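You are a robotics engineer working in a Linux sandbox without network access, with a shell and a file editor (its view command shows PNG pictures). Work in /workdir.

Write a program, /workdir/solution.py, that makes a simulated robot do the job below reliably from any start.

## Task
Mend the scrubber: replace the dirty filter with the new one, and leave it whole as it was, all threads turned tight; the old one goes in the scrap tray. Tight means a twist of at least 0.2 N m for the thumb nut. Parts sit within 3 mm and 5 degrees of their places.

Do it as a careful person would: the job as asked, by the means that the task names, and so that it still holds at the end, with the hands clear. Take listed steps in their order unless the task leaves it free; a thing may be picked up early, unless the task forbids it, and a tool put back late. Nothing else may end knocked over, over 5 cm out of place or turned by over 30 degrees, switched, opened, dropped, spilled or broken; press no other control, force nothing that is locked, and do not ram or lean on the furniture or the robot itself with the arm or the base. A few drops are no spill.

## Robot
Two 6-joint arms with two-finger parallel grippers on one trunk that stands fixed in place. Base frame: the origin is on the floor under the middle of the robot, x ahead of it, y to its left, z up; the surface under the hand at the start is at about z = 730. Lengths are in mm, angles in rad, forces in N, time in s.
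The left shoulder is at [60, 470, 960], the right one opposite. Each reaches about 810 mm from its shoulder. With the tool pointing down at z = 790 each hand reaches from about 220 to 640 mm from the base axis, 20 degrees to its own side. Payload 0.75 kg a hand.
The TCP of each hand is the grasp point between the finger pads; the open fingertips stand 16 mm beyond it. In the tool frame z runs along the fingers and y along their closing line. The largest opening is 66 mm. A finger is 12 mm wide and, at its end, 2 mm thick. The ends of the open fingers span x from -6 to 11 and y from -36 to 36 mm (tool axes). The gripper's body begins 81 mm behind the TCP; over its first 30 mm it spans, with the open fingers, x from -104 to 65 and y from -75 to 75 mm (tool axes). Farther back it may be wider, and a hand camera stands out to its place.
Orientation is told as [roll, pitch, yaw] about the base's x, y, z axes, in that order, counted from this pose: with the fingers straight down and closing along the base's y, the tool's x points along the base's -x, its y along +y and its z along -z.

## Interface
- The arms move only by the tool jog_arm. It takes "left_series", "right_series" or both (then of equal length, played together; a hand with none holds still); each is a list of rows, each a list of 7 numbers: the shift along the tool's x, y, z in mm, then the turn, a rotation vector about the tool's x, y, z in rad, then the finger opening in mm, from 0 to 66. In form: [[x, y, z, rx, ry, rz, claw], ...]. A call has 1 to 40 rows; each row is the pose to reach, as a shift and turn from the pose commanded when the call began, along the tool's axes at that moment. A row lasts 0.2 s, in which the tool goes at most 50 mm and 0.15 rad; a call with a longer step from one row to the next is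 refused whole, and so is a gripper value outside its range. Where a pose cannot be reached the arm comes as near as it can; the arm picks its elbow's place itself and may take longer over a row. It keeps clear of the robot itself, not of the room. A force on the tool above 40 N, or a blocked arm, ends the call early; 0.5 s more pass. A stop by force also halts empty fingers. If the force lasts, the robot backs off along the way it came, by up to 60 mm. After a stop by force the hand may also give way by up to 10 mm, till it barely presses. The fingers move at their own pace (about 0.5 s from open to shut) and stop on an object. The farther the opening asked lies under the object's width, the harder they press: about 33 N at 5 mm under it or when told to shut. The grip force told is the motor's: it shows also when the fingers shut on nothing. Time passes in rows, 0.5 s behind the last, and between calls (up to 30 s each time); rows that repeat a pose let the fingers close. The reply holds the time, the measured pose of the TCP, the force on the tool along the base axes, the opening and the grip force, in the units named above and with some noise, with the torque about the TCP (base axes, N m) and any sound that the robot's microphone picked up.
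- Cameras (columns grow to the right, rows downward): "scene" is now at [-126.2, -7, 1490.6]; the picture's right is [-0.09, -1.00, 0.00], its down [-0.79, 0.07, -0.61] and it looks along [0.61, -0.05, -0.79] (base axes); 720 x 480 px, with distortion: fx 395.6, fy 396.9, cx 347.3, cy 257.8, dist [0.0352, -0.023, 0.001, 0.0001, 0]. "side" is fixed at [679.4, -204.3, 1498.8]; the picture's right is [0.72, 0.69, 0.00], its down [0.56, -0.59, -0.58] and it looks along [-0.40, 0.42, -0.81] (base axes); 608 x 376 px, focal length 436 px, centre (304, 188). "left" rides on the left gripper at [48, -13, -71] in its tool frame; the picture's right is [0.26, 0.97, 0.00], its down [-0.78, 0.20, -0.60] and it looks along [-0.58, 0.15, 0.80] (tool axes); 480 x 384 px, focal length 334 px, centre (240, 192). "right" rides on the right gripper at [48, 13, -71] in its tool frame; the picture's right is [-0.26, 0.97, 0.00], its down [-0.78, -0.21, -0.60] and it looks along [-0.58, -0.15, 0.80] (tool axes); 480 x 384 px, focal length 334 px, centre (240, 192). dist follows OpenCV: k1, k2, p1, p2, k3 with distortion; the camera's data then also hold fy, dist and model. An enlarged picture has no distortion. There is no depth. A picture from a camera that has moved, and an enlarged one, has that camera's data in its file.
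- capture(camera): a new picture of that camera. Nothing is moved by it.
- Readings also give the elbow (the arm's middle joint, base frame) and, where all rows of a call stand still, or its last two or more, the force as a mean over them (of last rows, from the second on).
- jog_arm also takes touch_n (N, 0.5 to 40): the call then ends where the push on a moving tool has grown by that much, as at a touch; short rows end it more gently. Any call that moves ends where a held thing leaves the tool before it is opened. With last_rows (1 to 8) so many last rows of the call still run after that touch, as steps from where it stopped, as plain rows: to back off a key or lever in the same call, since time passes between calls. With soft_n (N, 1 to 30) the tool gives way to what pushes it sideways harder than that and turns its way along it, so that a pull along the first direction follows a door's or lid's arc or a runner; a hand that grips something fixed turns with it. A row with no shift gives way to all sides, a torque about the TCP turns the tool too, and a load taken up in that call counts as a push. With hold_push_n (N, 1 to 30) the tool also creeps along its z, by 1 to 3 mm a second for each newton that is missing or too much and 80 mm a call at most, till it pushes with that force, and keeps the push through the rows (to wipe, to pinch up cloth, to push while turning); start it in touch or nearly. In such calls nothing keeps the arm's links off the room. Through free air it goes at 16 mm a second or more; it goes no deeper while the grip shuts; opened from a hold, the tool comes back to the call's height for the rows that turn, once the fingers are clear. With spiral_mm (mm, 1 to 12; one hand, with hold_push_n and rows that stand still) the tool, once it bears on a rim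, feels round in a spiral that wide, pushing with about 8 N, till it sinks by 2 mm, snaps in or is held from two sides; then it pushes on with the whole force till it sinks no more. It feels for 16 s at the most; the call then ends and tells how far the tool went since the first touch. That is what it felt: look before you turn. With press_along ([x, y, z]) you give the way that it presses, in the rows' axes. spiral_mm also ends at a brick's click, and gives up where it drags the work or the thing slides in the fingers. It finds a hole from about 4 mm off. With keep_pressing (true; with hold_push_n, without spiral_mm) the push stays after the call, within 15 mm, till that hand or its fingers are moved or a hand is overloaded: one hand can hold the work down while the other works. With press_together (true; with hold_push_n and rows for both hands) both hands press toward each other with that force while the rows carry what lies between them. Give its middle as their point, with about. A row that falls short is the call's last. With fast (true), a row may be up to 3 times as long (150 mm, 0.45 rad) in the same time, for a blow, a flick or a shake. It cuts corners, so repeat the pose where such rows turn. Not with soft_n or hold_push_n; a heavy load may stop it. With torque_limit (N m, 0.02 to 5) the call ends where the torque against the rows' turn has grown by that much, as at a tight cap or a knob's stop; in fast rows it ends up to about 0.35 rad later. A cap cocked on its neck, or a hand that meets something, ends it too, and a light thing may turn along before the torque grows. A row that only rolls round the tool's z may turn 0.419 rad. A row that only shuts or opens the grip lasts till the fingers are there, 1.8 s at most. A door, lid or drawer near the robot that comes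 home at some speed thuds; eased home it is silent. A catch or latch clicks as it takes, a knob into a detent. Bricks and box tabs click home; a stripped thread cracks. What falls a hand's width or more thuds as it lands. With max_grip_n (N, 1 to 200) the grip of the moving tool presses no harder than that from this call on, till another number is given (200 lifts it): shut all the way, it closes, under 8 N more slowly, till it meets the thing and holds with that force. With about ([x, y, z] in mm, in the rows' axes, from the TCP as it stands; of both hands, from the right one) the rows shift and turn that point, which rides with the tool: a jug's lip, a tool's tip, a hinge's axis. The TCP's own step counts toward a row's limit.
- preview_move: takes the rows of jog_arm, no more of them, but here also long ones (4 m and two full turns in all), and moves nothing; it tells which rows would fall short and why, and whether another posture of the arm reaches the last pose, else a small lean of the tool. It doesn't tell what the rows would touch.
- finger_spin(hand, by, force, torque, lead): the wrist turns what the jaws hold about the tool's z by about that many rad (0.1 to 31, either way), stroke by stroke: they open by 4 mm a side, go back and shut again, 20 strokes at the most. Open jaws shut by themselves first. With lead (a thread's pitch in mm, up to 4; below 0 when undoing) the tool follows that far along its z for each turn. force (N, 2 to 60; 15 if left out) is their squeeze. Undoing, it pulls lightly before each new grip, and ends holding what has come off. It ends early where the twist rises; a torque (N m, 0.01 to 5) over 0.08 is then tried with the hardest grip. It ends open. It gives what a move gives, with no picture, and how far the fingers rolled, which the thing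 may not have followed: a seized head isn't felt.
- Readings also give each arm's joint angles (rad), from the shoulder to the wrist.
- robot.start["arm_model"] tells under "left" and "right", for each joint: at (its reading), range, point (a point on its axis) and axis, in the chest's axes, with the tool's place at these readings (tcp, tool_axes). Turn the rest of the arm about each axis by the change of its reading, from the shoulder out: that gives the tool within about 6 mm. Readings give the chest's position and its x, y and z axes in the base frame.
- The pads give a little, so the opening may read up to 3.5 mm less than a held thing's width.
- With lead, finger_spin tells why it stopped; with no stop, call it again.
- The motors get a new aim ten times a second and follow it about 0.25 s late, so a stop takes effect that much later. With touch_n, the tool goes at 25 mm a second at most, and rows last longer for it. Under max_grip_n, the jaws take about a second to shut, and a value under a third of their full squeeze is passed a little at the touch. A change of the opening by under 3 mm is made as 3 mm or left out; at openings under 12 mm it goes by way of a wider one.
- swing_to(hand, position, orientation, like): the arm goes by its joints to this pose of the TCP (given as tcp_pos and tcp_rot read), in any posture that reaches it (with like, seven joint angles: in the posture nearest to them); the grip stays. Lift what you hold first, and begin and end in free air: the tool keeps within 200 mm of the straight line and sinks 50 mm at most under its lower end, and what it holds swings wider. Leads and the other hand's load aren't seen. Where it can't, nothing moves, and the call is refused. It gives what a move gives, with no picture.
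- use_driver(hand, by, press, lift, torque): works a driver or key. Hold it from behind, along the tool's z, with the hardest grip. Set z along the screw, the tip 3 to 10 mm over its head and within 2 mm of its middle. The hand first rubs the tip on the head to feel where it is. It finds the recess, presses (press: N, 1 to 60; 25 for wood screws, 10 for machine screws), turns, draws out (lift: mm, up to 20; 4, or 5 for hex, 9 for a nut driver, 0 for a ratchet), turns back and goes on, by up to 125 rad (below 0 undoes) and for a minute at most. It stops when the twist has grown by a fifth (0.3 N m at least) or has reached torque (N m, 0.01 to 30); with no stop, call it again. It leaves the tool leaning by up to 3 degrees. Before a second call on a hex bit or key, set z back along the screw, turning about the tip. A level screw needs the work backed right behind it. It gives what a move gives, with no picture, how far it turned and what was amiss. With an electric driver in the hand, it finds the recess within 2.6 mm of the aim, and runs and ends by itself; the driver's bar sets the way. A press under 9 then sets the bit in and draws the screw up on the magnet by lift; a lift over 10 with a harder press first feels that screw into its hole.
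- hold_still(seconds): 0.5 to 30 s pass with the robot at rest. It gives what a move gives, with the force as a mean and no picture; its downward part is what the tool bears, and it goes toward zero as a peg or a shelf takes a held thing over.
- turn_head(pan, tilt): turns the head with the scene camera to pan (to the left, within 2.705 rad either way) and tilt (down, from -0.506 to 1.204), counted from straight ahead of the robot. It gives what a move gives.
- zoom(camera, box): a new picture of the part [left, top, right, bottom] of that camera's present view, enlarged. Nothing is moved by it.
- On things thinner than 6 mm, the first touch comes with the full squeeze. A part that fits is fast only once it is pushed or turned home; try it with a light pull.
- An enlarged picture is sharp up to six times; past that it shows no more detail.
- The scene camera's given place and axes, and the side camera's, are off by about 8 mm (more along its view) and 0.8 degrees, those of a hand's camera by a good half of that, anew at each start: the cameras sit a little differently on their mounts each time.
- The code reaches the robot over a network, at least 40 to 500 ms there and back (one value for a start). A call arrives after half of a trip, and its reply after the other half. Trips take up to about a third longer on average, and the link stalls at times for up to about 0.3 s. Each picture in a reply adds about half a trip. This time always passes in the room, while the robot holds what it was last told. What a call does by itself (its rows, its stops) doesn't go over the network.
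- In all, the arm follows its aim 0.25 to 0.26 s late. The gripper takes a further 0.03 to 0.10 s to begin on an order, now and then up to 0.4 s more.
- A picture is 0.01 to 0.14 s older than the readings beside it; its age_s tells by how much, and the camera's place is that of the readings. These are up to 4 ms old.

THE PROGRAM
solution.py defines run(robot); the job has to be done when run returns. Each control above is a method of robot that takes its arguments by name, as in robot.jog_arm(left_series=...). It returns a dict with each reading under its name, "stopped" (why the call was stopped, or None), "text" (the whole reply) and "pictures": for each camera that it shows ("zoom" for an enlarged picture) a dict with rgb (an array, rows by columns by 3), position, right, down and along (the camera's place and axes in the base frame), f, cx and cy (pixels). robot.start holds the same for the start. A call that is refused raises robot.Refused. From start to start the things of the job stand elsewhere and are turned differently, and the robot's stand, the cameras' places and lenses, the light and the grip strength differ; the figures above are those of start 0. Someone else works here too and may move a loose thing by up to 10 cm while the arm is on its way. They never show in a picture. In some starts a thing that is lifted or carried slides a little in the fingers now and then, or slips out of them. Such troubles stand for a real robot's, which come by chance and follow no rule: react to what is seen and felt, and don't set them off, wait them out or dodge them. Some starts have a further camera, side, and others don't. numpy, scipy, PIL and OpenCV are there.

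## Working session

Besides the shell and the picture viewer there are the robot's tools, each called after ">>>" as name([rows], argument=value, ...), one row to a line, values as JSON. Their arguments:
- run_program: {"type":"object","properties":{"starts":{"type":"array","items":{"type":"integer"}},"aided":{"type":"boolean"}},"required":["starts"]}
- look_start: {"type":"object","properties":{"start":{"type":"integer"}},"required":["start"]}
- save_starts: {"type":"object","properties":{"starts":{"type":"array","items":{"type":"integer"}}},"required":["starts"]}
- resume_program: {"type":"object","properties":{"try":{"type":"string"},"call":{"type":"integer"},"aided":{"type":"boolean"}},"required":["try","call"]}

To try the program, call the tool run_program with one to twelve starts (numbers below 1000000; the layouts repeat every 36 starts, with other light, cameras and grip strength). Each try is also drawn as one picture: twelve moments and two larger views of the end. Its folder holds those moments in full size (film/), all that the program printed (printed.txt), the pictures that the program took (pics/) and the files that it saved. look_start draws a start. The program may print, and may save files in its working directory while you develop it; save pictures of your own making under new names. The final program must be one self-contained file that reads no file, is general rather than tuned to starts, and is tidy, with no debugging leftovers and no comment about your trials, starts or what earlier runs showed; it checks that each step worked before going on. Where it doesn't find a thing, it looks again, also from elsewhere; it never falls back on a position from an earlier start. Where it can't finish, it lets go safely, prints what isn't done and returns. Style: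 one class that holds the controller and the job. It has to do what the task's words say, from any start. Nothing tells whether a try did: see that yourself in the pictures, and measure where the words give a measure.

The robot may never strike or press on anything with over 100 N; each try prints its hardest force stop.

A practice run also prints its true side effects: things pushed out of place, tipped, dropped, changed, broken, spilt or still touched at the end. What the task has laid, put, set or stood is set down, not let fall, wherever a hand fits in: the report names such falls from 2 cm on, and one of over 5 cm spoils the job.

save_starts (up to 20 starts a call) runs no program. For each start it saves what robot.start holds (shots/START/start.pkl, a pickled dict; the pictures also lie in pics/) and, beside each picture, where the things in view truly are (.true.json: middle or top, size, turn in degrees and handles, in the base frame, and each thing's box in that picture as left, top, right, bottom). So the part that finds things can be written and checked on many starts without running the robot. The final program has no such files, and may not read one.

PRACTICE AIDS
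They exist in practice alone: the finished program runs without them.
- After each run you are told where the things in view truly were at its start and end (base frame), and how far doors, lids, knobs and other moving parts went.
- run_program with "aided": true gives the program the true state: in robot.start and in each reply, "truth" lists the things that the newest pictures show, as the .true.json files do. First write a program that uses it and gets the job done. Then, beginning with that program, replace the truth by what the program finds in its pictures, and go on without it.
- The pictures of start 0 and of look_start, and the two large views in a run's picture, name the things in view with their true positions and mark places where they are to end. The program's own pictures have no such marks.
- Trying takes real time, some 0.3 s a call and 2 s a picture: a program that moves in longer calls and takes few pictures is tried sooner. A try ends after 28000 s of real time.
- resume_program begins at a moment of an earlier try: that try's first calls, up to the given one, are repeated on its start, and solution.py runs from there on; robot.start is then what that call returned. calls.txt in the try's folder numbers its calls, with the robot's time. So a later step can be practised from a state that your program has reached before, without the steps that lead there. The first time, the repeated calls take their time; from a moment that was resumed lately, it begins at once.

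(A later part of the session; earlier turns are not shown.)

```bash
cd /workdir/dev; sed -n 1,300p job.py
```

```text
    # Room for the hands

    def room(self, points, skip):
        """How far these points keep from the robot, the leaflet, what is beside the board and all things but one."""
        local = apply(inv(self.scrubber.pose), points)
        x, y, z = local.T
        gaps = [np.maximum(points[:, 0] - TRUNK, points[:, 2] - 866), 0.8 * (148 + 0.72 * z - y),
                np.maximum(285 - abs(x), z - 77), np.maximum(beyond(local, *BRACKETS), z - 8)]
        for thing in self.things:
            if thing is not skip and thing.pose is not None and not thing.lost:
                local = apply(inv(thing.pose), points)
                for *rim, _, top in self.shape_of(thing)['solids']:
                    aside = abs(beyond(local, *rim) + 1.5) - 1.5 if thing is self.tray else beyond(local, *rim)
                    gaps.append(np.maximum(aside, 2.5 * (local[:, 2] - top)))
        return np.min(gaps)

    def opening(self, thing):
        return min(thing.width + 15, WIDE)

    def hold_for(self, thing, lean=0.0, along=0.0, quarters=0):
        """The tool's pose, in the thing's frame, that grips it as it lies; an overturned layer is taken by one end."""
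        leaning = hanging(0) @ frame(turn([0, lean - quarters * np.pi / 2, 0]))
        if quarters:
            return shift(0 if thing.round else -34, 0, 7.5) @ leaning @ shift(-3, 0, 7.5 - 2.5 * quarters - TIP)
        return shift(along, 0, thing.height - thing.depth) @ leaning @ shift(0 if thing.round else -3, 0, -TIP)

    def plan_grasp(self, thing):
        """Chooses the arm, the lean and the hold for a loose thing, and turns its noted pose to face that hand.

        The scrubber's own layers keep their way round where they can. What the right hand has passed on goes to the left.
        """
        quarters = quarters_of(thing.pose)
        turns = [level(yaw) for yaw in np.arange(0, 0.1 if quarters == 1 else 6.2, np.pi / 4 if thing.round else np.pi)]
        hand, plans = hand_points(self.opening(thing)), []
        ways = [(lean, arm) for lean in (SLANT,) * bool(quarters) + (0, 0.15, -0.15, 0.3, -0.3, 0.45, 0.6) for arm in self.arms]
        if thing.passed_on:
            ways.sort(key=lambda way: way[1] is self.right)

        def awkwardness(arm, goal):
            return abs(self.posture(arm, goal)[5]) + 0.3 * max(12 - self.room(apply(goal, hand), thing), 0)

        for lean, arm in ways:
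            poses = [thing.pose @ turned for turned in turns]
            if thing not in (self.fan, self.cartridge):
                poses.sort(key=lambda pose: awkwardness(arm, pose @ self.hold_for(thing, lean, 0, quarters)))
            for pose in poses:
                for along in (CENTRED,) if thing.round or quarters else (0, -14, 14):
                    hold = self.hold_for(thing, lean, along, quarters)
                    cost = self.shortfall(arm, pose @ hold) + 3 * max(4 - self.room(apply(pose @ hold, hand), thing), 0)
                    if cost == 0:
                        thing.pose = pose
                        return arm, lean, hold
                    plans.append((cost + 10 * abs(lean), pose, (arm, lean, hold)))
        _, thing.pose, plan = min(plans, key=lambda entry: entry[0])
        return plan

    def reach_of(self, pose):
        return np.linalg.norm(pose[:2, 3] - self.left.points[0, :2])

    def free_place(self, arm, blocked):
        """A free place on the board for the hand's load, near to its wish and within the left hand's reach.

        An overturned load is set down as far toward upright as the hand can lean, with room for the next grip.
        """
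        thing, points, hold = arm.load, grid(180, 195, 7.5).reshape(-1, 3), inv(arm.held)
        lean = wrapped(np.arctan2(-hold[0, 2], -hold[2, 2]) + 1) - 1
        quarters = int(np.clip(np.ceil((-1.15 - lean) / (np.pi / 2)), 0, 2))
        holds = [hold] + [self.hold_for(thing, SLANT, 0, quarters)] * bool(quarters)
        hands = np.vstack([apply(pose, hand_points(self.opening(thing))) for pose in holds])
        least, best = 900, None
        for away, *point in sorted((np.linalg.norm(point[:2] - thing.wish), *point) for point in points if point[1] < 60):
            for cost, yaw in enumerate((0.5, 1, 0, -0.5) + (0.25, 0.75, -0.25, -0.75) * bool(lean < -0.5)):
                place = self.scrubber.pose @ level(yaw * np.pi, point) @ lying(thing, quarters)
                body, cost = apply(place, skin(thing)), cost + away + 4 * max(self.reach_of(place) - 580, 0)
                if (cost > least or self.reach_of(place) > 650 or body[:, 0].min() < TRUNK + 29
                        or apply(inv(self.scrubber.pose), body)[:, 1].min() < -215 or self.in_tray(place, -20)
                        or any(np.linalg.norm((place - other)[:2, 3]) < 60 for other in blocked)):
                    continue
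                cost += 60 * max(16 - self.room(body, thing), 0)
                if cost < least:
                    cost += 60 * max(10 - self.room(apply(place, hands), thing), 0)
                if cost < least:
                    cost += 15 * sum(self.shortfall(arm, place @ pose) for pose in holds)
                if cost < least:
                    least, best = cost, place
            if away > least:
                break
        if best is None:
            raise RuntimeError(f'there is no room for the {thing.name}')
        return best

    def in_tray(self, pose, margin):
        return self.tray.pose is not None and beyond((inv(self.tray.pose) @ pose)[:3, 3], *self.tray.face) < -margin

    # Taking and leaving

    def expect(self, done, otherwise):
        if not done:
            raise InterruptedError(otherwise)

    def open_for(self, arm, thing):
        arm.gap = arm.opening = self.opening(thing)

    def close_on(self, arm, thing, pose):
        """Grips the thing that stands at this pose and takes it as the hand's load."""
        self.expect(abs(self.grip(arm, 0) + 1 - thing.width) < 4, f'the fingers did not close on the {thing.name}')
        arm.load, arm.held, thing.pose = thing, inv(self.tool(arm)) @ pose, None

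    def load_pose(self, arm):
        return self.tool(arm) @ arm.held

    def pick(self, thing):
        """Takes a loose thing with the hand that suits it best."""
        arm, lean, hold = self.plan_grasp(thing)
        self.rest(self.right if arm is self.left else self.left)
        self.open_for(arm, thing)
        self.travel(arm, shift(*apply(level(yaw_of(thing.pose)), (60 * lean - 30, 0, 65))) @ thing.pose @ hold)
        self.expect(self.look(arm, thing, FAR), f'the {thing.name} is no longer where it was')
        self.settle(arm, shift(z=26) @ thing.pose @ hold, 2, 4, 0.03)
        self.expect(self.look(arm, thing, NEAR), f'the {thing.name} is no longer where it was')
        self.settle(arm, shift(z=22) @ thing.pose @ hold, 2, 6, 0.03)
        goal = shift(z=-1.2 * thing.round) @ thing.pose @ hold
        self.move(arm, shift(z=1) @ goal, pace=4, touch_n=25)
        self.expect(self.settle(arm, goal, 1 if thing.round else 1.6, 2.2, 0.03, 0.03), f'the fingers did not come round the {thing.name}')
        self.close_on(arm, thing, thing.pose)
        self.move(arm, shift(z=15) @ self.tool(arm), pace=5)
        self.check_hold(arm)
        return arm

    def set_down(self, arm, place):
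        """Lowers the load onto a place and lets go; tells whether the way down was free."""
        goal = place @ inv(arm.held)
        self.travel(arm, shift(z=34) @ goal)
        self.check_hold(arm)
        goal = place @ inv(arm.held)
        self.settle(arm, shift(z=30) @ goal, 3, 6, 0.04)
        for depth, leeway in ((5, 3.5), (11, 6), (0, 6)):
            if depth and self.reply['stopped']:
                continue
            self.lower(arm, shift(z=-depth) @ goal)
            if (self.load_pose(arm) - place)[2, 3] < leeway:
                self.let_go(arm)
                return True
        self.move(arm, shift(z=50) @ goal, pace=8)
        return False

    def let_go(self, arm):
        self.bear(arm, 0.5)
        self.open_for(arm, self.release(arm))
        self.grip(arm, arm.gap)
        self.move(arm, shift(z=34) @ self.tool(arm), pace=7)

    def set_aside(self, arm):
        """Sets the load down on a free place of the board; an overturned one is taken anew until it is upright."""
        thing, blocked = arm.load, []
        for _ in range(6):
            arm = self.take(thing)
            thing.passed_on = arm is self.right
            self.glance(self.tray, *[self.new] * (self.new is not thing and self.new not in self.layers))
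            place = self.free_place(arm, blocked)
            if not self.set_down(arm, place):
                blocked.append(place)
                continue
            self.expect(self.look(arm, thing, NEAR), f'the {thing.name} is not where it was set down')
            if not quarters_of(thing.pose):
                return
        raise RuntimeError(f'the {thing.name} could not be set down upright')

    def scrap(self, arm):
        """Lays the load in the middle of the scrap tray."""
        thing = arm.load
        self.glance(self.tray)
        if self.tray.lost or self.tray.pose is None:
            self.search(self.tray)
        places = [self.tray.pose @ level(yaw, (0, 0, 4)) for yaw in (0, np.pi)]
        place = min(places, key=lambda place: self.shortfall(arm, place @ inv(arm.held)) + abs(self.posture(arm, place @ inv(arm.held))[5]))
        if not self.set_down(arm, place):
            self.tray.lost = True
            raise InterruptedError('something is in the way in the scrap tray')
        self.expect(self.look(arm, thing, NEAR), f'the {thing.name} is not where it was set down')
        if not self.look(arm, self.tray, FAR):
            self.search(self.tray)
        self.expect(self.in_tray(thing.pose, 25) and tilt_of(thing.pose) < 0.1, f'the {thing.name} does not lie in the scrap tray')

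    # The layers

    def reseat(self, pose):
        """Lifts the scrubber, which has ridden up on its brackets, and sets it back: a corner, a long edge, then the rest."""
        arm, hold = self.left, hanging(0, (-22, 0, 22 + TIP))
        self.open_for(arm, self.fan)
        self.travel(arm, pose @ shift(z=100) @ hold)
        self.settle(arm, pose @ shift(z=70) @ hold, 1.5, 4)
        self.move(arm, pose @ shift(z=2) @ hold, pace=5, touch_n=25)
        self.settle(arm, pose @ hold, 1.5, 3)
        if abs(self.grip(arm, 0) + 1 - self.fan.width) < 4:
            hold[:3, 3] = (inv(pose) @ self.tool(arm))[:3, 3] * (1, 0, 1)

            def tipped(gap, z, angles=(0.095, -0.07, 0.025)):
                corner = shift(*FLANGE)
                return self.scrubber.pose @ inv(corner) @ frame(turn(angles), (gap, gap, z)) @ corner @ hold

            self.lift(arm, self.tool(arm)[2, 3] + 14)
            self.settle(arm, tipped(4, 12), 1.2, 3)
            self.dab(arm, tipped(4, 0), 4, 0.008)
            self.move(arm, tipped(-7, -4), tipped(-7, -4, (0.095, 0, 0.025)), tipped(-7, -4, (0.095, 0, -0.02)),
                      tipped(-6, -4, (0, 0, -0.01)), tipped(0, -3, (0, 0, 0)), pace=1.5, pressing=True)
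        self.bear(arm, 0.3)
        self.grip(arm, arm.opening)
        self.move(arm, shift(z=100) @ self.tool(arm), pace=6)

    def take_off(self, part):
        """Draws the top layer off the studs."""
        arm, hold = self.left, self.hold_for(part)
        self.rest(self.right)
        self.open_for(arm, part)
        tips = STUD_TOP - self.stack_top(self.layers)
        self.travel(arm, self.on_stack(z=tips + 36 - part.height) @ hold)
        self.sight(arm)
        self.settle(arm, self.on_stack(z=20 - part.height) @ hold, 1.5, 4, 0.02)
        if not self.sight(arm):
            self.expect(not self.sight_again(), 'the scrubber has shifted')
            raise RuntimeError('the scrubber does not look as it should')
        self.settle(arm, self.on_stack(z=-part.height) @ hold, 1.0, 2)
        self.close_on(arm, part, self.on_stack(z=-part.height))
        self.layers.pop()
        self.check_hold(arm)
        self.draw_off(arm)
        self.check_hold(arm)
        return arm

    def height_on_studs(self, arm):
        return (inv(self.on_stack()) @ self.load_pose(arm))[2, 3]

    def shift_on_studs(self, arm):
        return complex(*(inv(self.on_stack()) @ self.load_pose(arm))[:2, 3])

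    def draw_off(self, arm):
        """Lifts the layer in the hand along the studs until it is over their tips."""
        for _ in range(10):
            height = self.height_on_studs(arm)
            if height > STUD_TOP - self.stack_top(self.layers) + 6:
                return
            self.move(arm, self.on_stack(z=height + 14) @ inv(arm.held), pace=3)
        raise InterruptedError(f'the {arm.load.name} does not come off the studs')

    def sits_well(self, arm):
        """Whether the left hand holds its load straight and deep enough to fit it."""
        thing = arm.load
        off = self.hold_for(thing) @ arm.held
        return arm is self.left and tilt_of(off) < 0.1 and thing.depth + off[2, 3] > 2.5 and (not thing.round or abs(off[0, 3]) < 4)

    def put_on(self, arm):
        """Finds the studs with the layer in the hand and slides it down them, easing it sideways where it catches."""
        part, tips = arm.load, STUD_TOP - self.stack_top(self.layers)

        def goal(z, aside=0j):
            return self.on_stack(z=z) @ shift(aside.real, aside.imag) @ inv(arm.held)

        self.travel(arm, goal(tips + 22))
        for aside in self.stud_shift + DABS:
            self.expect(self.check_hold(arm) and self.sits_well(arm), f'the {part.name} has slid in the fingers')
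            self.dab(arm, goal(tips, aside), 12, 0.006)
            if self.height_on_studs(arm) < tips - 4:
                break
            self.lift(arm, goal(tips + 8)[2, 3])
        else:
            self.set_aside(arm)
            self.sight_again()
            raise InterruptedError(f'the {part.name} did not find the studs')
        aside = entered = self.shift_on_studs(arm)
        for _ in range(9):
            before = self.height_on_studs(arm)
            self.lower(arm, goal(max(before - 22, -8), aside))
            if 1.5 < self.height_on_studs(arm) < before - 14:
                continue
            self.check_hold(arm)
            if self.height_on_studs(arm) < 3:
                break
            aside -= 0.6 * (self.shift_on_studs(arm) - entered)
            self.lift(arm, self.tool(arm)[2, 3] + 5)
        else:
            self.draw_off(arm)
            raise InterruptedError(f'the {part.name} sticks on the studs')
        self.stud_shift = (self.stud_shift + entered) / 3
        self.let_go(arm)
        self.layers.append(part)
        if not (self.sight(arm) or self.sight_again()):
            self.layers.pop().lost = True
            raise InterruptedError(f'the {part.name} does not sit on the stack')
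        part.pose = None

    # The nuts

    def over_nut(self, x, rise, reading, along=0.0):
        """The left tool's pose that grips a nut on a stud while the last joint has this reading."""
        pose = self.on_stack(x, rise) @ self.hold_for(self.nuts[0])
        return pose @ level(self.posture(self.left, pose)[5] - reading) @ shift(x=-along)

    def reach_nut(self, nut, reading):
        """Brings the open left hand over a nut that is on its stud."""
```

```bash
cd /workdir/dev; sed -n 300,570p job.py; cat devmain.py m.py
```

```text
        """Brings the open left hand over a nut that is on its stud."""
        arm = self.left
        self.rest(self.right)
        self.open_for(arm, nut)
        self.travel(arm, self.over_nut(nut.stud, nut.rise + 32, reading))
        self.sight(arm)
        self.settle(arm, self.over_nut(nut.stud, nut.rise + 14, reading), 2, 4)
        if not self.sight(arm):
            self.expect(not self.sight_again(), 'the scrubber has shifted')
            raise RuntimeError('the scrubber does not look as it should')
        if self.nut_rise(nut) is None:
            nut.pose, nut.stud, nut.lost = self.on_stack(nut.stud), None, True
            raise InterruptedError(f'the {nut.name} is not on its stud')

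    def grip_nut(self, nut, along):
        """Comes down round the nut, grips it above the fan and well within the pads, and bears on it to keep the scrubber down."""
        arm = self.left
        for _ in range(6):
            self.bear(arm, 0.6)
            self.expect(self.settle(arm, self.over_nut(nut.stud, max(nut.rise - 1, 0.3), arm.q[5], along), 1.1, 2.5, 0.1),
                        f'the hand did not come round the {nut.name}')
            self.bear(arm, 0.5)
            closed = abs(self.grip(arm, 0) + 0.5 - nut.width) < 3
            x, _, height = (inv(self.tool(arm)) @ self.on_stack(nut.stud))[:3, 3] - (along, 0, TIP)
            if closed and (nut.rise == THREAD or abs(x) < 2.2 and 2 < height < nut.rise + 9.5):
                return self.bear(arm, PRESS)
            self.expect(closed or height > nut.rise + 9.5, f'the fingers did not close on the {nut.name}')
            self.grip(arm, self.opening(nut))
        raise InterruptedError(f'the {nut.name} does not come to the middle of the pads')

    def twirl(self, nut, to, **options):
        """Turns the gripped nut until the last joint has this reading, and keeps count of its turns."""
        arm, start = self.left, self.left.q[5]
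        try:
            self.roll(arm, to, **options)
        finally:
            nut.rise = np.clip(nut.rise + (arm.q[5] - start) * PITCH / (2 * np.pi), 0, THREAD)

    def stroke(self, nut, rise, **options):
        """Turns a loose nut toward this height, as far as the wrist goes."""
        self.grip_nut(nut, CENTRED)
        self.twirl(nut, np.clip(self.left.q[5] + (rise - nut.rise) * 2 * np.pi / PITCH, -STROKE, STROKE), **options)

    def turn_back(self, nut, reading):
        """Opens, turns back well clear of the fan, and tells how high the nut is seen to stand."""
        arm = self.left
        if (arm.aim - arm.q)[1] > 0.9 * PLAY[1]:
            self.bear(arm, 0.5)
        self.grip(arm, self.opening(nut))
        self.lift(arm, self.over_nut(nut.stud, nut.rise + 7, reading)[2, 3])
        self.roll(arm, reading)
        rise = self.nut_rise(nut)
        self.expect(rise is not None, f'the {nut.name} is not seen on its stud')
        nut.rise = np.clip(np.clip(nut.rise, rise - 2.6, rise + 2.6), 0, THREAD)
        return rise

    def loosen(self, nut):
        self.grip_nut(nut, DEEP)
        self.twirl(nut, 0.9 - STROKE)
        if self.read(self.left, 'moment')[2] < -0.16:
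            nut.rise = 0.0

    def unscrew(self, nut):
        """Turns a nut off its stud and keeps it in the hand; the fingers stay shut after a stroke that may have freed it."""
        self.reach_nut(nut, -STROKE)
        for _ in range(20):
            if nut.rise < 0.1:
                self.loosen(nut)
            elif nut.rise < THREAD - 0.5:
                self.stroke(nut, THREAD - 0.35)
            else:
                self.stroke(nut, THREAD + 1)
                if self.lift_off(nut):
                    return self.left
            self.turn_back(nut, -STROKE)
        raise InterruptedError(f'the {nut.name} does not come off')

    def lift_off(self, nut):
        """Lifts the gripped nut from its stud, and puts it back if the scrubber comes along; tells whether it came alone."""
        arm, x = self.left, nut.stud
        self.expect(abs(self.grip(arm, 0) + 1 - nut.width) < 4, f'the fingers lost the {nut.name}')
        tool = self.tool(arm)
        arm.load, arm.held, nut.stud = nut, inv(tool) @ level(yaw_of(tool), self.on_stack(x, THREAD)[:3, 3]), None
        self.lift(arm, tool[2, 3] + 9)
        picture = self.snap(arm)
        self.check_hold(arm, picture)
        share, pose = self.stance(arm, picture)
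        risen, along = (self.tool(arm) - tool)[2, 3], apply(inv(self.scrubber.pose) @ pose, (x, 0, STUD_TOP))[2] - STUD_TOP
        if risen > 5 and (share < 0.35 or along < risen / 2):
            return True
        self.lift(arm, tool[2, 3] - 1, -1)
        arm.load, nut.stud, nut.rise = None, x, THREAD - 0.4
        return False

    def start_nut(self, arm, x):
        """Sets the nut in the hand on a stud; a first touch beside the hole tells how deep the nut sits in the fingers."""
        nut, tip = arm.load, STUD_TOP - self.stack_top(self.layers)

        def goal(z, aside=0j):
            tool = self.over_nut(x, z, STROKE)
            return shift(*(self.on_stack(x, z) - tool @ arm.held)[:3, 3]) @ tool @ shift(aside.real, aside.imag)

        def measure(depth_doubt):
            picture = self.snap(arm)
            self.expect(self.check_hold(arm, picture, depth_doubt) and self.sits_well(arm), f'the {nut.name} has slid in the fingers')
            self.sight(arm, picture)

        self.travel(arm, goal(35))
        measure(2)
        self.settle(arm, goal(tip + 12), 2, 4)
        measure(2)
        self.dab(arm, goal(tip, 4j), 10, 0.1)
        measure(2)
        self.expect(abs(self.height_on_studs(arm) - tip) < 4, f'the {nut.name} did not meet its stud')
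        eye = self.tool(arm) @ self.mount(arm)
        arm.held = inv(self.tool(arm)) @ at_height(nut, self.load_pose(arm), eye, self.on_stack(z=tip)[2, 3])
        for aside in np.r_[0, 0, 0.7 * DABS[:7]]:
            self.lift(arm, self.tool(arm)[2, 3] + 8)
            self.dab(arm, goal(tip, aside), 10, 0.1)
            measure(0.03)
            *off, rise = (inv(self.on_stack(x)) @ self.load_pose(arm))[:3, 3]
            if tip - 4.5 < rise < tip - 1.5 and np.hypot(*off) < 2.5:
                arm.load, nut.stud, nut.rise = None, x, THREAD
                self.bear(arm, 1.5)
                self.twirl(nut, STROKE - 1.5)
                self.turn_back(nut, STROKE)
                return
        raise InterruptedError(f'the {nut.name} did not find its stud')

    def wrench(self, nut):
        """Turns a nut on with the full grip until the fingers slip a little; tells the twist that was reached."""
        arm, twists = self.left, [0, 0]
        self.grip_nut(nut, DEEP)
        gap, height, end = self.read(arm, 'finger_gap'), self.tool(arm)[2, 3], arm.q[5] - 1.8
        while arm.q[5] > end and self.read(arm, 'finger_gap') > gap - 0.7 and self.tool(arm)[2, 3] < height + 3:
            self.play_rows(arm, [level(0.06 if max(twists) > FIRM else 0.2)] * 3)
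            arm.aim[5] = arm.q[5]
            twists.append(self.read(arm, 'moment')[2])
            if max(twists[:-1]) <= FIRM < twists[-1]:
                end = arm.q[5] - 0.33
        return np.convolve(twists, np.ones(3) / 3).max()

    def screw_down(self, nut):
        """Runs a started nut down to the fan and turns it tight twice over."""
        arm, twists, met = self.left, [0], False
        for _ in range(24):
            if nut.rise > 0.15 and not met:
                self.stroke(nut, 0.08, **{'torque_limit': 0.18} if nut.rise < 2 else {})
                met = bool(self.reply['stopped'])
                self.turn_back(nut, STROKE)
                continue
            twist = self.wrench(nut)
            met = twist >= FIRM
            nut.rise = 0.0 if met else max(nut.rise - 0.3, 0)
            rise = self.turn_back(nut, STROKE)
            if not met:
                continue
            if rise > 2.5:
                self.set_aside(self.unscrew(nut))
                raise InterruptedError(f'the {nut.name} bound on its thread')
            twists, nut.rise = sorted(twists + [twist]), 0.0
            if twists[-2] > TIGHT or len(twists) > 4 and twists[-1] > TIGHT:
                self.move(arm, shift(z=30) @ self.tool(arm), pace=7)
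                return
        raise RuntimeError(f'the {nut.name} could not be turned tight')

    # The job

    def take(self, thing):
        """The arm that holds the thing, after taking it from wherever it is."""
        for arm in self.arms:
            if arm.load is thing:
                return arm
        if thing.lost or thing.pose is None and not thing.stud and thing not in self.layers:
            self.search(thing)
        if thing.stud:
            return self.unscrew(thing)
        return self.take_off(thing) if thing in self.layers else self.pick(thing)

    def take_to_fit(self, thing):
        """Gets the thing straight into the left hand, by way of the board where that needs a new grip."""
        for _ in range(4):
            arm = self.take(thing)
            if self.sits_well(arm):
                return arm
            self.set_aside(arm)
        raise InterruptedError(f'the {thing.name} does not sit well in the hand')

    def fasten(self, nut, x):
        if nut.stud:
            self.reach_nut(nut, STROKE)
        else:
            self.start_nut(self.take_to_fit(nut), x)
        self.screw_down(nut)

    def prepare(self):
        for arm in self.arms:
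            self.rest(arm)
        self.find_scrubber()
        self.tune_cameras()

    def finish(self):
        for thing in (self.old, self.tray):
            self.view(self.left, self.old.pose, 130)
            if not self.look(self.left, thing, FAR):
                self.search(thing)
        if not self.in_tray(self.old.pose, 25):
            self.scrap(self.take(self.old))
        if not self.sight_again():
            raise RuntimeError('the scrubber does not look whole')
        for arm in self.arms:
            self.rest(arm)

    def steps(self):
        left, right = self.nuts
        return [('find the scrubber', self.prepare),
                ('take off the left nut', lambda: self.set_aside(self.take(left))),
                ('take off the right nut', lambda: self.set_aside(self.take(right))),
                ('take off the fan', lambda: self.set_aside(self.take(self.fan))),
                ('take off the cartridge', lambda: self.set_aside(self.take(self.cartridge))),
                ('lay the dirty filter in the scrap tray', lambda: self.scrap(self.take(self.old))),
                ('fit the new filter', lambda: self.put_on(self.take_to_fit(self.new))),
                ('fit the cartridge', lambda: self.put_on(self.take_to_fit(self.cartridge))),
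                ('fit the fan', lambda: self.put_on(self.take_to_fit(self.fan))),
                ('tighten the left nut', lambda: self.fasten(left, -STUD)),
                ('tighten the right nut', lambda: self.fasten(right, STUD)),
                ('check the work', self.finish)]

    def back_off(self):
        """Lifts the hands off the work; those without a load first let go of what they grip."""
        for arm in self.arms:
            if self.tool(arm)[2, 3] < self.state[26] + 135:
                if not arm.load and self.read(arm, 'finger_gap') > 20:
                    self.grip(arm, arm.opening)
                self.move(arm, shift(z=40) @ self.tool(arm), pace=4)

    def attempt(self, step):
        for tries in range(8):
            try:
                if tries:
                    self.back_off()
                    if self.scrubber.pose is not None and not self.left.load and any(nut.stud for nut in self.nuts):
                        self.expect(self.sight_again(), 'the scrubber is not seen on its seat')
                return step()
            except InterruptedError as trouble:
                print(f'Trying again: {trouble}.')
        raise RuntimeError('it went wrong too often')

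    def give_up(self):
        """Sets down what the hands hold and takes them out of the way."""
        for action in (self.back_off, lambda: [self.set_aside(arm) for arm in self.arms if arm.load],
                       lambda: [self.rest(arm) for arm in self.arms]):
            try:
                action()
            except (InterruptedError, RuntimeError, self.robot.Refused) as trouble:
                print(f'While letting go: {trouble}.')

    def run(self):
        steps = self.steps()
        for index, (_, step) in enumerate(steps):
            try:
                self.attempt(step)
            except (RuntimeError, self.robot.Refused) as trouble:
                self.give_up()
                print(f'Stopped because {trouble}. Not done: {"; ".join(name for name, _ in steps[index:])}.')
                return
        print('The scrubber has its new filter, both nuts are tight and the dirty filter lies in the scrap tray.')


import pickle, os, time, traceback
np.set_printoptions(precision=1, suppress=True, linewidth=200)
NAMES = {'air scrubber base': 'base', 'scrap tray': 'tray', 'scrubber fan': 'fan', 'carbon cartridge': 'cart', 'dirty filter': 'old', 'filter': 'new', 'thumb nut': 'nut'}
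LOG, TRUTH, COUNT, LASTFIT, SHOWN, LINES = [], {}, [0], [None], {}, []
_locate, _print = locate, print
def print(*a): LINES.append('>>> ' + ' '.join(map(str, a))); _print('%d' % COUNT[0], *a)
def locate(picture, guess, shape, spread, *a):
    fit = _locate(picture, guess, shape, spread, *a)
    LASTFIT[0] = fit; fit.off = misfit(inv(guess) @ fit.pose, np.eye(4)) * [1, 1, 1, 57.3, 57.3, 57.3]; fit.id = len([1 for l in LOG if l[0] == 'fit'])
    LOG.append(('fit', dict(fit=vars(fit), guess=guess, shape=shape, spread=spread, call=COUNT[0], pic={k: (np.packbits(v) if k == 'mask' else v) for k, v in picture.items() if k not in ('soft', 'field', 'rgb')}), {}))
    return fit
def fs():
    f = LASTFIT[0]; return '#%d %.2f %s' % (f.id, f.share, f.off)
def ps(p): return '%s y%.0f t%.1f' % (p[:3, 3], np.degrees(yaw_of(p)), np.degrees(tilt_of(p)))
D = [1, 1, 1, 57.3, 57.3, 57.3]
PATCH, FAIL = '', []
class Dev(Job):
    depth = 0
    def say(self, *a): LINES.append(' '.join(map(str, ('%d t%.0f' % (COUNT[0], self.reply['time']), *a))))
    def call(self, name, **arguments):
        reply = super().call(name, **arguments); COUNT[0] += 1
        LOG.append((name, arguments, {k: v for k, v in reply.items() if k != 'pictures'}))
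        if reply.get('stopped'): self.say('STOP', reply['stopped'].replace('stopped in ', '').replace('the force on the tool changed by as much as was asked', 'touch').split('; the commanded')[0][:150])
        for w in ('thud', 'crack', 'click'):
            if w in reply.get('text', ''): self.say('SOUND', w)
        if reply.get('truth'): self.truths(reply['truth'])
        if self.reply['time'] > CAP: raise SystemError('cap')
        return reply
    def truths(self, truth):
        out = []
        for n, short in NAMES.items():
            now = [(*map(int, t['centre']), int(t['yaw']), int(t['tilt'])) for t in truth if t['name'] == n]
            new = [v for v in now if not any(abs(np.subtract(v, w)).max() <= 1 for w in SHOWN.get(n, []))]
            if new: out.append('%s %s' % (short, ' '.join(','.join(map(str, v)) for v in new))); SHOWN[n] = now if len(now) > 1 or short != 'nut' else (SHOWN.get(n, []) + now)[-2:]
        if out: self.say('   TRUE', '; '.join(out))
    def sight(self, arm, *a, **k):
        r = super().sight(arm, *a, **k)
        self.say('sight', arm.hand, r, fs(), 's%.0f' % self.surprise, self.state[24:27], '%.1f' % np.degrees(self.state[27]), np.round(self.bias(arm) * 1e3).astype(int), (inv(self.on_stack()) @ self.load_pose(arm))[:3, 3] if arm.load else ''); return r
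    def look(self, arm, thing, *a, **k):
        r = super().look(arm, thing, *a, **k); self.say('look', arm.hand, thing.name, r, fs(), ps(thing.pose)); return r
    def check_hold(self, arm, *a, **k):
        r = super().check_hold(arm, *a, **k); off = self.hold_for(arm.load) @ arm.held
        self.say('hold', arm.load.name, r, fs(), misfit(off, np.eye(4)) * D); return r
    def nut_rise(self, nut):
        r = super().nut_rise(nut); self.say('rise', r if r is None else round(r, 2), 'exp %.2f' % nut.rise, fs()); return r
    def spots(self, picture, thing, *a):
        r = super().spots(picture, thing, *a); self.say('spots', thing.name, '; '.join('%.2f %s' % (s.merit, ps(s.pose)) for s in r)); return r
    def plan_grasp(self, thing):
        r = super().plan_grasp(thing); self.say('plan', thing.name, r[0].hand, r[1], r[2][:3, 3], ps(thing.pose)); return r
    def free_place(self, arm, *a):
        r = super().free_place(arm, *a); self.say('place', arm.load.name, ps(r)); return r
    def settle(self, arm, goal, *a, **k):
        n = COUNT[0]; self.depth += 1
        try: r = super().settle(arm, goal, *a, **k)
        finally: self.depth -= 1
        if COUNT[0] > n: self.say('settle', COUNT[0] - n, r, misfit(goal, self.tool(arm)) * D)
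        return r
    def move(self, arm, *goals, **k):
        r = super().move(arm, *goals, **k)
        if not self.depth and k.get('pace', 22) < 7: self.say('move', 'press' * k.get('pressing', 0), self.tool(arm)[:3, 3], misfit(goals[-1], self.tool(arm)) * D, self.read(arm, 'wrist_force'))
        return r
    def lift(self, arm, z, up=1):
        n = COUNT[0]; super().lift(arm, z, up); self.say('lift', COUNT[0] - n, '%.1f' % (self.tool(arm)[2, 3] - z))
    def wrench(self, nut):
        r = super().wrench(nut); self.say('wrench %.3f' % r); return r
    def dab(self, arm, goal, *a):
        super().dab(arm, goal, *a); self.say('dab', misfit(goal, self.tool(arm)) * D, self.read(arm, 'wrist_force'), 'h %.1f' % self.height_on_studs(arm) if arm.load else '')
    def play_rows(self, arm, aims, **k):
        r = super().play_rows(arm, aims, **k)
        if all(abs(a[:3, 3]).max() < 1e-9 for a in aims) and arm.gap < 20: self.say('roll', 'J7 %.3f' % arm.q[5], 'gap', self.read(arm, 'finger_gap'), self.read(arm, 'grasp_force'), 'F', self.read(arm, 'wrist_force'), 'M', self.read(arm, 'moment')[2], self.tool(arm)[:3, 3])
        return r
    def steps(self):
        out = []
        for i, (name, step) in list(enumerate(super().steps()))[FIRST:LAST + 1]:
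            def wrapped_step(i=i, name=name, step=step):
                self.say('=====', i, name)
                pickle.dump((COUNT[0], {k: v for k, v in vars(self).items() if k != 'robot'}), open('ck_%d_%d.pkl' % (i, COUNT[0]), 'wb'))
                if FAIL: FAIL.pop(); raise InterruptedError('test')
                return step()
            out.append((name, wrapped_step))
        return out
def run(robot):
    if RESUME:
        j = Dev.__new__(Dev); COUNT[0], d = pickle.load(open(RESUME, 'rb')); vars(j).update(d); j.robot = robot
        if abs(robot.start['time'] - j.reply['time']) > 1.5:
            j.reply = robot.start
            for a in j.arms:
                a.q = np.array(j.read(a, 'joint angles'))[JOINTS]; a.aim = a.q.copy()
        exec(PATCH)
    else:
        j = Dev(robot); j.truths(robot.start.get('truth', []))
    try: j.run()
    except Exception: print(traceback.format_exc())
    finally:
        print('t', j.reply['time'], 'cpu %.0f' % time.process_time())
        pickle.dump(LOG, open('log.pkl', 'wb')); open('trace.txt', 'w').write('\n'.join(LINES) + '\n')
RESUME, FIRST, LAST, CAP = None, 0, 11, 2100
```

```bash
cd /workdir/dev; cat see.py cat.py
```

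```text
from types import SimpleNamespace

import cv2
import numpy as np
from scipy.optimize import lsq_linear
from scipy.spatial.transform import Rotation


def turn(vector):
    return Rotation.from_rotvec(vector).as_matrix()


def turn_of(matrix):
    return Rotation.from_matrix(matrix).as_rotvec()


def frame(rotation=np.eye(3), position=(0, 0, 0)):
    pose = np.eye(4)
    pose[:3, :3], pose[:3, 3] = rotation, position
    return pose


def apply(pose, points):
    return np.asarray(points) @ pose[:3, :3].T + pose[:3, 3]


inv = np.linalg.inv


def level(yaw, position=(0, 0, 0)):
    return frame(turn([0, 0, yaw]), position)


def shift(x=0.0, y=0.0, z=0.0):
    return frame(position=(x, y, z))


def hanging(yaw, position=(0, 0, 0)):
    """A pose of the tool with the fingers straight down."""
    return frame(turn([0, 0, yaw]) @ np.diag([-1.0, 1.0, -1.0]), position)


def yaw_of(pose):
    return np.arctan2(-pose[0, 1], pose[1, 1])


def tilt_of(pose):
    return np.arccos(np.clip(pose[2, 2], -1, 1))


def wrapped(angle, period=2 * np.pi):
    return (angle + period / 2) % period - period / 2


def misfit(goal, pose):
    """The shift and the turn that lead from the pose to the goal."""
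    return np.r_[goal[:3, 3] - pose[:3, 3], turn_of(goal[:3, :3] @ pose[:3, :3].T)]


def nudged(pose, step):
    return frame(turn(step[3:]) @ pose[:3, :3], pose[:3, 3] + step[:3])


def camera_of(picture):
    axes = np.array([picture['right'], picture['down'], picture['along']]).T
    return frame(Rotation.from_matrix(axes).as_matrix(), picture['position'])


def pixels(picture, points):
    """Pixel indices of points given in the camera's frame."""
    flat = points[..., :2] / np.maximum(points[..., 2:], 1.0)
    return flat * picture['f'] + (picture['cx'] - 0.5, picture['cy'] - 0.5)


def ring(x, a, b, r, z, step=2.0):
    """Points and tangents round a level, rounded rectangle of half sides a, b (a circle if a = b = r)."""
    rows = []
    for k in range(4):
        u, v = (b, a) if k % 2 else (a, b)
        n, m = int(2 * (v - r) / step), max(int(1.6 * r / step), 4 if r == a else 2)
        side = [(u, (v - r) * ((2 * i + 1) / n - 1), 0, 1) for i in range(n)]
        bend = [(u - r + r * np.cos(t), v - r + r * np.sin(t), -np.sin(t), np.cos(t))
                for t in (np.arange(m) + 0.5) * np.pi / 2 / m]
        rows += [((px + 1j * py) * 1j ** k + x, (tx + 1j * ty) * 1j ** k) for px, py, tx, ty in side + bend]
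    p, t = np.array(rows).T
    return np.c_[p.real, p.imag, np.full(len(p), z), t.real, t.imag, np.zeros(len(p))]


def hidden(solids, edges, eye):
    """Which points of the edges lie behind one of the solids as seen from the eye; level edges also where they nearly do."""
    ray, steps = eye - edges[:, :3], np.r_[0.6, 1.2, 2:30:1.5, 30:120:3]
    ray /= np.linalg.norm(ray, axis=1)[:, None]
    q = edges[:, None, :3] + steps[:, None] * ray[:, None]
    out, margin = np.zeros(len(edges), bool), np.minimum(0.08 * steps, 1.2) * (1 - edges[:, 5:]) - 0.1
    for x, a, b, r, z0, z1 in solids:
        out |= ((beyond(q, x, a, b, r) < margin) & (q[..., 2] > z0 - 0.01) & (q[..., 2] < z1 - 0.01)).any(1)
    return out


def outline(shape, eye):
    """The edges of a shape that show from the eye: rows of a point and its tangent."""
    levels = {s[:4] + (z,) for s in shape['solids'] for z in s[4:]} | set(shape['marks'])
    parts = [ring(*level) for level in sorted(levels)]
    for x, a, b, r, z0, z1 in shape['solids']:
        rim = ring(x, a, b, r, z0, 0.25)
        facing = (eye[0] - rim[:, 0]) * rim[:, 4] - (eye[1] - rim[:, 1]) * rim[:, 3] > 0
        for p in rim[facing != np.roll(facing, 1)]:
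            parts += [[[p[0], p[1], z, 0, 0, 1]] for z in np.arange(z0 + 1, z1 - 0.5, 2)]
    edges = np.vstack(parts)
    return edges[~hidden(shape['solids'], edges, eye)]


def in_view(picture, uv, margin=3):
    """Which pixels lie in the picture and are not masked."""
    h, w = picture['rgb'].shape[:2]
    inside = (uv[..., 0] > margin) & (uv[..., 0] < w - 1 - margin) & (uv[..., 1] > margin) & (uv[..., 1] < h - 1 - margin)
    if 'mask' in picture:
        inside &= ~picture['mask'][np.clip(uv[..., 1], 0, h - 1).astype(int), np.clip(uv[..., 0], 0, w - 1).astype(int)]
    return inside


def edge_gaps(picture, pose, edges, reach):
    """How far the picture's edges lie from the drawn ones, and how that changes with the pose."""
    if 'soft' not in picture:
        picture['soft'] = cv2.GaussianBlur(picture['rgb'].astype(np.float32), (0, 0), 0.7)
    points = apply(pose, edges[:, :3])
    uv = pixels(picture, points)
    along = pixels(picture, points + 0.1 * edges[:, 3:] @ pose[:3, :3].T) - uv
    along /= np.linalg.norm(along, axis=1)[:, None] + 1e-9
    normal = along[:, ::-1] * (1, -1)
    steps = np.arange(-reach - 1.5, reach + 1.6, 0.5)
    line = uv[:, None] + steps[:, None] * normal[:, None]
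    profile = sum(cv2.remap(picture['soft'], (line + k * along[:, None]).astype(np.float32), None, cv2.INTER_LINEAR,
                            borderMode=cv2.BORDER_REPLICATE) for k in (-1.2, 0, 1.2)) / 3
    slope, steps = np.linalg.norm(profile[:, 2:] - profile[:, :-2], axis=2), steps[1:-1]
    a, b, c = slope[:, :-2], slope[:, 1:-1], slope[:, 2:]
    merit = np.sqrt(b) * np.exp(-0.5 * (steps[1:-1] / (0.8 * reach)) ** 2) * ((b >= a) & (b >= c))
    i, k = np.arange(len(uv)), merit.argmax(1)
    a, b, c = a[i, k], b[i, k], c[i, k]
    gap = steps[k + 1] + 0.25 * (a - c) / np.minimum(a - 2 * b + c, -1e-6)
    seen = in_view(picture, uv)
    weight = seen * (merit[i, k] > 0) * np.clip((b - 2.5) / 6, 0, 1)
    grad = np.c_[normal, -(normal * points[:, :2]).sum(1) / points[:, 2]] * picture['f'] / points[:, 2:]
    return np.where(weight > 0, gap, 0), weight, np.c_[grad, np.cross(points - pose[:3, 3], grad)], seen


def refine(picture, pose, edges, guess, spread, reaches=(6, 4, 3, 2, 2, 1.5)):
    """Fits a pose (camera's frame) to the picture's edges; spread holds the doubts of the guess in its own axes."""
    axes = np.kron(np.eye(2), guess[:3, :3])
    stiff = axes / np.square(spread) @ axes.T
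    for reach in reaches:
        gap, weight, slope, seen = edge_gaps(picture, pose, edges, reach)
        step, noise = np.zeros(6), max(0.45, reach / 3.5)
        for _ in range(6):
            w = weight / (1 + ((gap - slope @ step) / (1.5 * noise)) ** 2) ** 2 / (2 * noise) ** 2
            firmness = slope.T @ (slope * w[:, None])
            step = np.linalg.solve(firmness + stiff, slope.T @ (w * gap) - stiff @ misfit(pose, guess))
        pose = nudged(pose, step)
    good = weight * np.exp(-((gap - slope @ step) / 0.8) ** 2)
    return SimpleNamespace(pose=pose, share=good.sum() / max(seen.sum(), 0.3 * len(seen)), good=good, edges=edges,
                           firmness=firmness)


def edge_field(picture, blur):
    """Local edge direction as a doubled angle, nearly independent of contrast."""
    if picture.get('field') is None:
        image = cv2.GaussianBlur(np.sqrt(picture['rgb'].astype(np.float32) + 10), (0, 0), 1.0)
        g = cv2.Sobel(image, -1, 1, 0) + 1j * cv2.Sobel(image, -1, 0, 1)
        field = (g * g).sum(2) / ((abs(g) ** 2).sum(2) + 6.0)
        if 'mask' in picture:
            field[picture['mask']] = 0
        picture['field'] = np.dstack([field.real, field.imag]).astype(np.float32)
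    return cv2.GaussianBlur(picture['field'], (0, 0), blur)


def rate(picture, field, rotations, positions, edges):
    """How well the edges agree with the picture for each of many poses (camera's frame)."""
    scores, (f, cx, cy) = [], (float(picture[key]) for key in ('f', 'cx', 'cy'))
    points, tangents = edges[:, :3].T.astype(np.float32), edges[:, 3:].T.astype(np.float32)
    for i in range(0, len(positions), 4000):
        turned = rotations[i:i + 4000].astype(np.float32)
        p, t = turned @ points + positions[i:i + 4000, :, None].astype(np.float32), turned @ tangents
        x, y = p[:, 0] / p[:, 2], p[:, 1] / p[:, 2]
        dx, dy = t[:, 0] - x * t[:, 2], t[:, 1] - y * t[:, 2]
        seen = cv2.remap(field, x * f + (cx - 0.5), y * f + (cy - 0.5), cv2.INTER_LINEAR)
        scores.append(((seen[..., 0] * (dy * dy - dx * dx) - seen[..., 1] * 2 * dx * dy) / (dx * dx + dy * dy + 1e-6)).mean(1))
    return np.concatenate(scores)


def anneal(picture, pose, edges, spread, seed, count=1200):
    """Random search round a pose; spread holds the doubts along the thing's axes and about them, through its middle."""
    rng, spread = np.random.default_rng(seed), np.array(spread, float)
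    scale = picture['f'] / np.linalg.norm(pose[:3, 3])
    edges, middle = edges[::max(1, len(edges) // 130)], edges[:, :3].mean(0)
    offsets = rng.normal(size=(3 * count, 6)) * spread
    jitter = max(spread[:3].max() * scale / 2.5, 2.5)
    share = 0.4
    while True:
        rotations = pose[:3, :3] @ turn(offsets[:, 3:])
        positions = apply(pose, offsets[:, :3] + middle) - rotations @ middle
        score = rate(picture, edge_field(picture, jitter), rotations, positions, edges)
        score -= 0.006 * score.max() * np.square(offsets / spread).sum(1)
        best = np.argsort(-score)[:count // 15]
        if jitter < 1.5:
            return [frame(rotations[i], positions[i]) for i in best[:12:4]]
        kept = offsets[rng.choice(best, count)]
        offsets = kept + 0.35 * (offsets[rng.choice(best, count)] - offsets[rng.choice(best, count)]) + rng.normal(size=(count, 6)) * spread * share * 0.3
        jitter, share = jitter * 0.8, share * 0.8


def locate(picture, guess, shape, spread, enough=0.0):
    """The pose of a shape in the camera's frame, searched for round a guess, and anew while too few edges agree."""
    def fit_from(pose, *reaches):
        return refine(picture, pose, outline(shape, inv(pose)[:3, 3]), guess, spread, *reaches)

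    best = fit_from(guess)
    for seed in range(6):
        pose, doubts = (best.pose, np.minimum(spread, 5)) if seed % 2 else (guess, spread)
        starts = anneal(picture, pose, outline(shape, inv(pose)[:3, 3]), doubts, seed)
        best = max(best, *map(fit_from, starts), key=lambda fit: fit.share)
        if best.share > enough:
            break
    return fit_from(best.pose, (3, 2, 1.5))


def beyond(points, x, a, b, r):
    """How far points lie outside a rounded rectangle, seen from above (below zero inside)."""
    u, v = abs(points[..., 0] - x) - a + r, abs(points[..., 1]) - b + r
    return np.hypot(np.maximum(u, 0), np.maximum(v, 0)) + np.minimum(np.maximum(u, v), 0) - r


def grid(a, b, step):
    """Level points round the origin, out to the half sides a and b."""
    x, y = np.meshgrid(np.arange(-(a // step), a // step + 1) * step, np.arange(-(b // step), b // step + 1) * step)
    return np.dstack([x, y, 0 * x])


def likeness(tones, tone, slack):
    return np.exp(-0.5 * np.square((tones - tone) / slack).sum(-1))


def tones_on(picture, plane, half_sides):
    """Points on a plane (camera's frame), their tones counted from that of the wood, and which of them are in view."""
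    points = grid(*half_sides, 2.0)
    uv = pixels(picture, apply(plane, points)).astype(np.float32)
    soft = cv2.GaussianBlur(picture['rgb'], (0, 0), 0.6 * picture['f'] / np.linalg.norm(plane[:3, 3]))
    logs, seen = np.log(cv2.remap(soft, uv, None, cv2.INTER_LINEAR) + 12.0), in_view(picture, uv)
    tones, wood = np.dstack([logs.mean(2), logs[..., 0] - logs[..., 1], logs[..., 1] - logs[..., 2]]), np.array(WOOD)
    for _ in range(3):
        weight = likeness(tones, wood, (0.4, 0.1, 0.1)) * seen + 1e-12
        wood = (tones * weight[..., None]).sum((0, 1)) / weight.sum()
    return points, tones - wood, seen


def has_colour(picture, pose, thing):
    """Whether the top of a thing at this pose (camera's frame) shows about its own tint, or glares as brass does."""
    top = pose @ shift(z=thing.height)
    points, tones, seen = tones_on(picture, top, (130, 130))
    face = seen & (beyond(points, *thing.face) < -1.5) & (beyond(points, *thing.window) > 2)
    u, v = pixels(picture, apply(top, points[face])).astype(int).T
    return face.any() and (abs(np.median(tones[face, 2]) - thing.tone[2]) < 0.55 or thing.round and np.median(picture['rgb'][v, u, 1]) > 238)


def coloured_spots(picture, plane, half_sides, thing, count=4):
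    """Poses on a plane (camera's frame) where the picture has the colour and the pattern of the thing's top, with scores."""
    points, tones, seen = tones_on(picture, plane @ shift(z=thing.height), half_sides)
    like = likeness(tones, thing.tone, (0.4, 0.17, 0.22)) * seen
    bare = np.maximum(like, likeness(tones, 0, (0.3, 0.1, 0.1)))

    def mean_over(patch, image=like):
        return cv2.filter2D(image.astype(np.float32), -1, patch / max(patch.sum(), 1), borderType=cv2.BORDER_CONSTANT)

    yaws, scores = np.arange(1 if thing.round else 18) * np.pi / 18, []
    for yaw in yaws:
        near = apply(level(-yaw), grid(thing.face[1] * 1.4 + 10, thing.face[1] * 1.4 + 10, 2.0))
        face, window = beyond(near, *thing.face), beyond(near, *thing.window)
        ends = [(face < -1) & (window > 1) & (side * near[..., 0] >= 0) for side in (-1, 1)]
        ends = [mean_over(end) / np.maximum(mean_over(end, seen), 0.6) for end in ends]
        scores.append(np.minimum(*ends) * (1 - mean_over(window < -2, bare)) * (1 - 0.7 * mean_over((face > 2) & (face < 10))))
    best, turns, spots = np.max(scores, 0), np.argmax(scores, 0), []
    for _ in range(count):
        at = np.unravel_index(best.argmax(), best.shape)
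        spots.append((best[at], plane @ level(yaws[turns[at]], points[at])))
        best[np.linalg.norm(points - points[at], axis=2) < thing.width] = 0
    return spots


TABLE, TRUNK = 730, 183
STUD, STUD_TOP = 36, 92
PITCH, THREAD = 1.0, 6.0
FLANGE, BRACKETS = (56, 38), (0, 68, 50, 1)
WOOD = (4.6, 0.25, 0.26)
NEAR, FAR, ASKEW = (3, 3, 3, 0.02, 0.02, 0.04), (10, 10, 5, 0.03, 0.03, 0.1), (12, 12, 8, 0.25, 0.25, 0.15)
DABS = np.r_[0, 1.3 * np.exp(2j * np.pi * np.array([0, 3, 1, 4, 2, 5]) / 6), 2.6 * np.exp(2j * np.pi * np.arange(0, 30, 3) / 10)]
STROKE, PRESS = 2.75, 1.6
SLANT = 0.68  # the lean of a hand that begins a quarter turn of its load
CENTRED, DEEP = 1.5, 2.8  # where a nut is gripped along the tool's x: near the wrist's axis, or well within the pads
FIRM, TIGHT = 0.15, 0.2 + 0.045  # N m, with the friction of the last joint


def disc(r, x=0):
    return x, r, r, r


def catalogue():
    """The things of the job, each with its origin in the middle of its underside.

    An outline (x, a, b, r) is a rounded rectangle. A shape has solids (an outline between two heights) and marks (an
    outline at one height). A tone is a brightness and two tints, as logarithms and counted from the board's wood.
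    A wish is the place, counted from the scrubber, where a thing is best set aside. A telltale is a ring that only one
    face has: the fan's grille, a nut's boss.
    """
    def thing(name, face, window, height, tone, solids, marks, share=0.5, depth=0, wish=None, telltale=None):
        return SimpleNamespace(name=name, face=face, window=window, height=height, tone=tone, share=share, depth=depth,
                               shape=dict(solids=solids, marks=marks), width=2 * face[2], round=face[1] == face[2],
                               wish=wish, telltale=telltale, pose=None, lost=False, passed_on=False, stud=None, rise=0.0)

    def slab(name, window, height, depth, tone, wish, telltale=None):
        marks = [(*mark, z) for mark in (window, disc(3.5, -STUD), disc(3.5, STUD)) for z in (0, height)]
        return thing(name, block, window, height, tone, [(*block, 0, height)], marks, 0.5, depth, wish, telltale)

    def nut(name, wish):
        return thing(name, disc(12.5), disc(2), 13, (-0.25, 0.03, 0.76), [(*disc(12.5), 4, 13), (*disc(6.6), 0.4, 4)],
                     [(*disc(3.3), z) for z in (0.4, 13)], 0.3, 7.5, wish, (*disc(6.6), 0.4))

    block, pane, rim, orange = (0, 46, 27, 4), (0, 27, 23, 0.5), (0, 67, 51, 8), (0.04, 0.25, 0.76)
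    slots = [(x, 2, 21, 0.5, 28) for x in range(-24, 25, 8)]
    return (thing('scrubber', block, disc(23), 84, orange, [(0, *FLANGE, 4, 0, 4), (*block, 4, 28)], slots, 0.45),
            thing('scrap tray', rim, disc(1), 24, (-0.28, 1.0, -0.17), [(*rim, 0, 24)], [], 0.4),
            slab('dirty filter', pane, 18, 12, (0, -0.04, 0.08), (45, -135)),
            slab('new filter', pane, 18, 12, (0.8, -0.24, -0.24), (45, -135)),
            slab('cartridge', pane, 22, 14, (0, -0.24, -0.23), (-98, -112)),
            slab('fan', disc(23), 16, 10.5, orange, (-180, -112), (*disc(16.7), 16.5)),
            nut('left nut', (-30, -135)), nut('right nut', (-30, -90)))


def quarters_of(pose):
    """0 for a thing that is about upright, 1 on edge, 2 on its back."""
    return round(tilt_of(pose) / (np.pi / 2))


def lying(thing, quarters):
    """The pose of a thing that rests on the origin after so many quarter turns about its y axis."""
    middle = thing.face[1] if quarters == 1 else thing.height / 2
    return frame(turn([0, quarters * np.pi / 2, 0]), (0, 0, middle)) @ shift(z=-thing.height / 2)


def telltale_merit(picture, pose, thing):
    """What a thing's telltale says for this pose (camera's frame): above zero if it shows as it should, below if not."""
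    if not thing.telltale or (thing.telltale[4] - thing.height / 2) * inv(pose)[2, 3] < 0:
        return 0.0
    return rate(picture, edge_field(picture, 1.2), pose[None, :3, :3], pose[None, :3, 3], ring(*thing.telltale, 1.0))[0] / 2 - 0.15


def at_height(thing, pose, eye, z):
    """The pose moved along the eye's line of sight to this height: a small thing's size tells its distance badly."""
    ray = apply(pose, (0, 0, thing.height)) - eye[:3, 3]
    return shift(*ray * (z - pose[2, 3]) / ray[2]) @ pose


def skin(thing):
    """Points round the bottom and the top of a thing."""
    return np.vstack([ring(*thing.face, z, 8.0)[:, :3] for z in (0, thing.height)])
```

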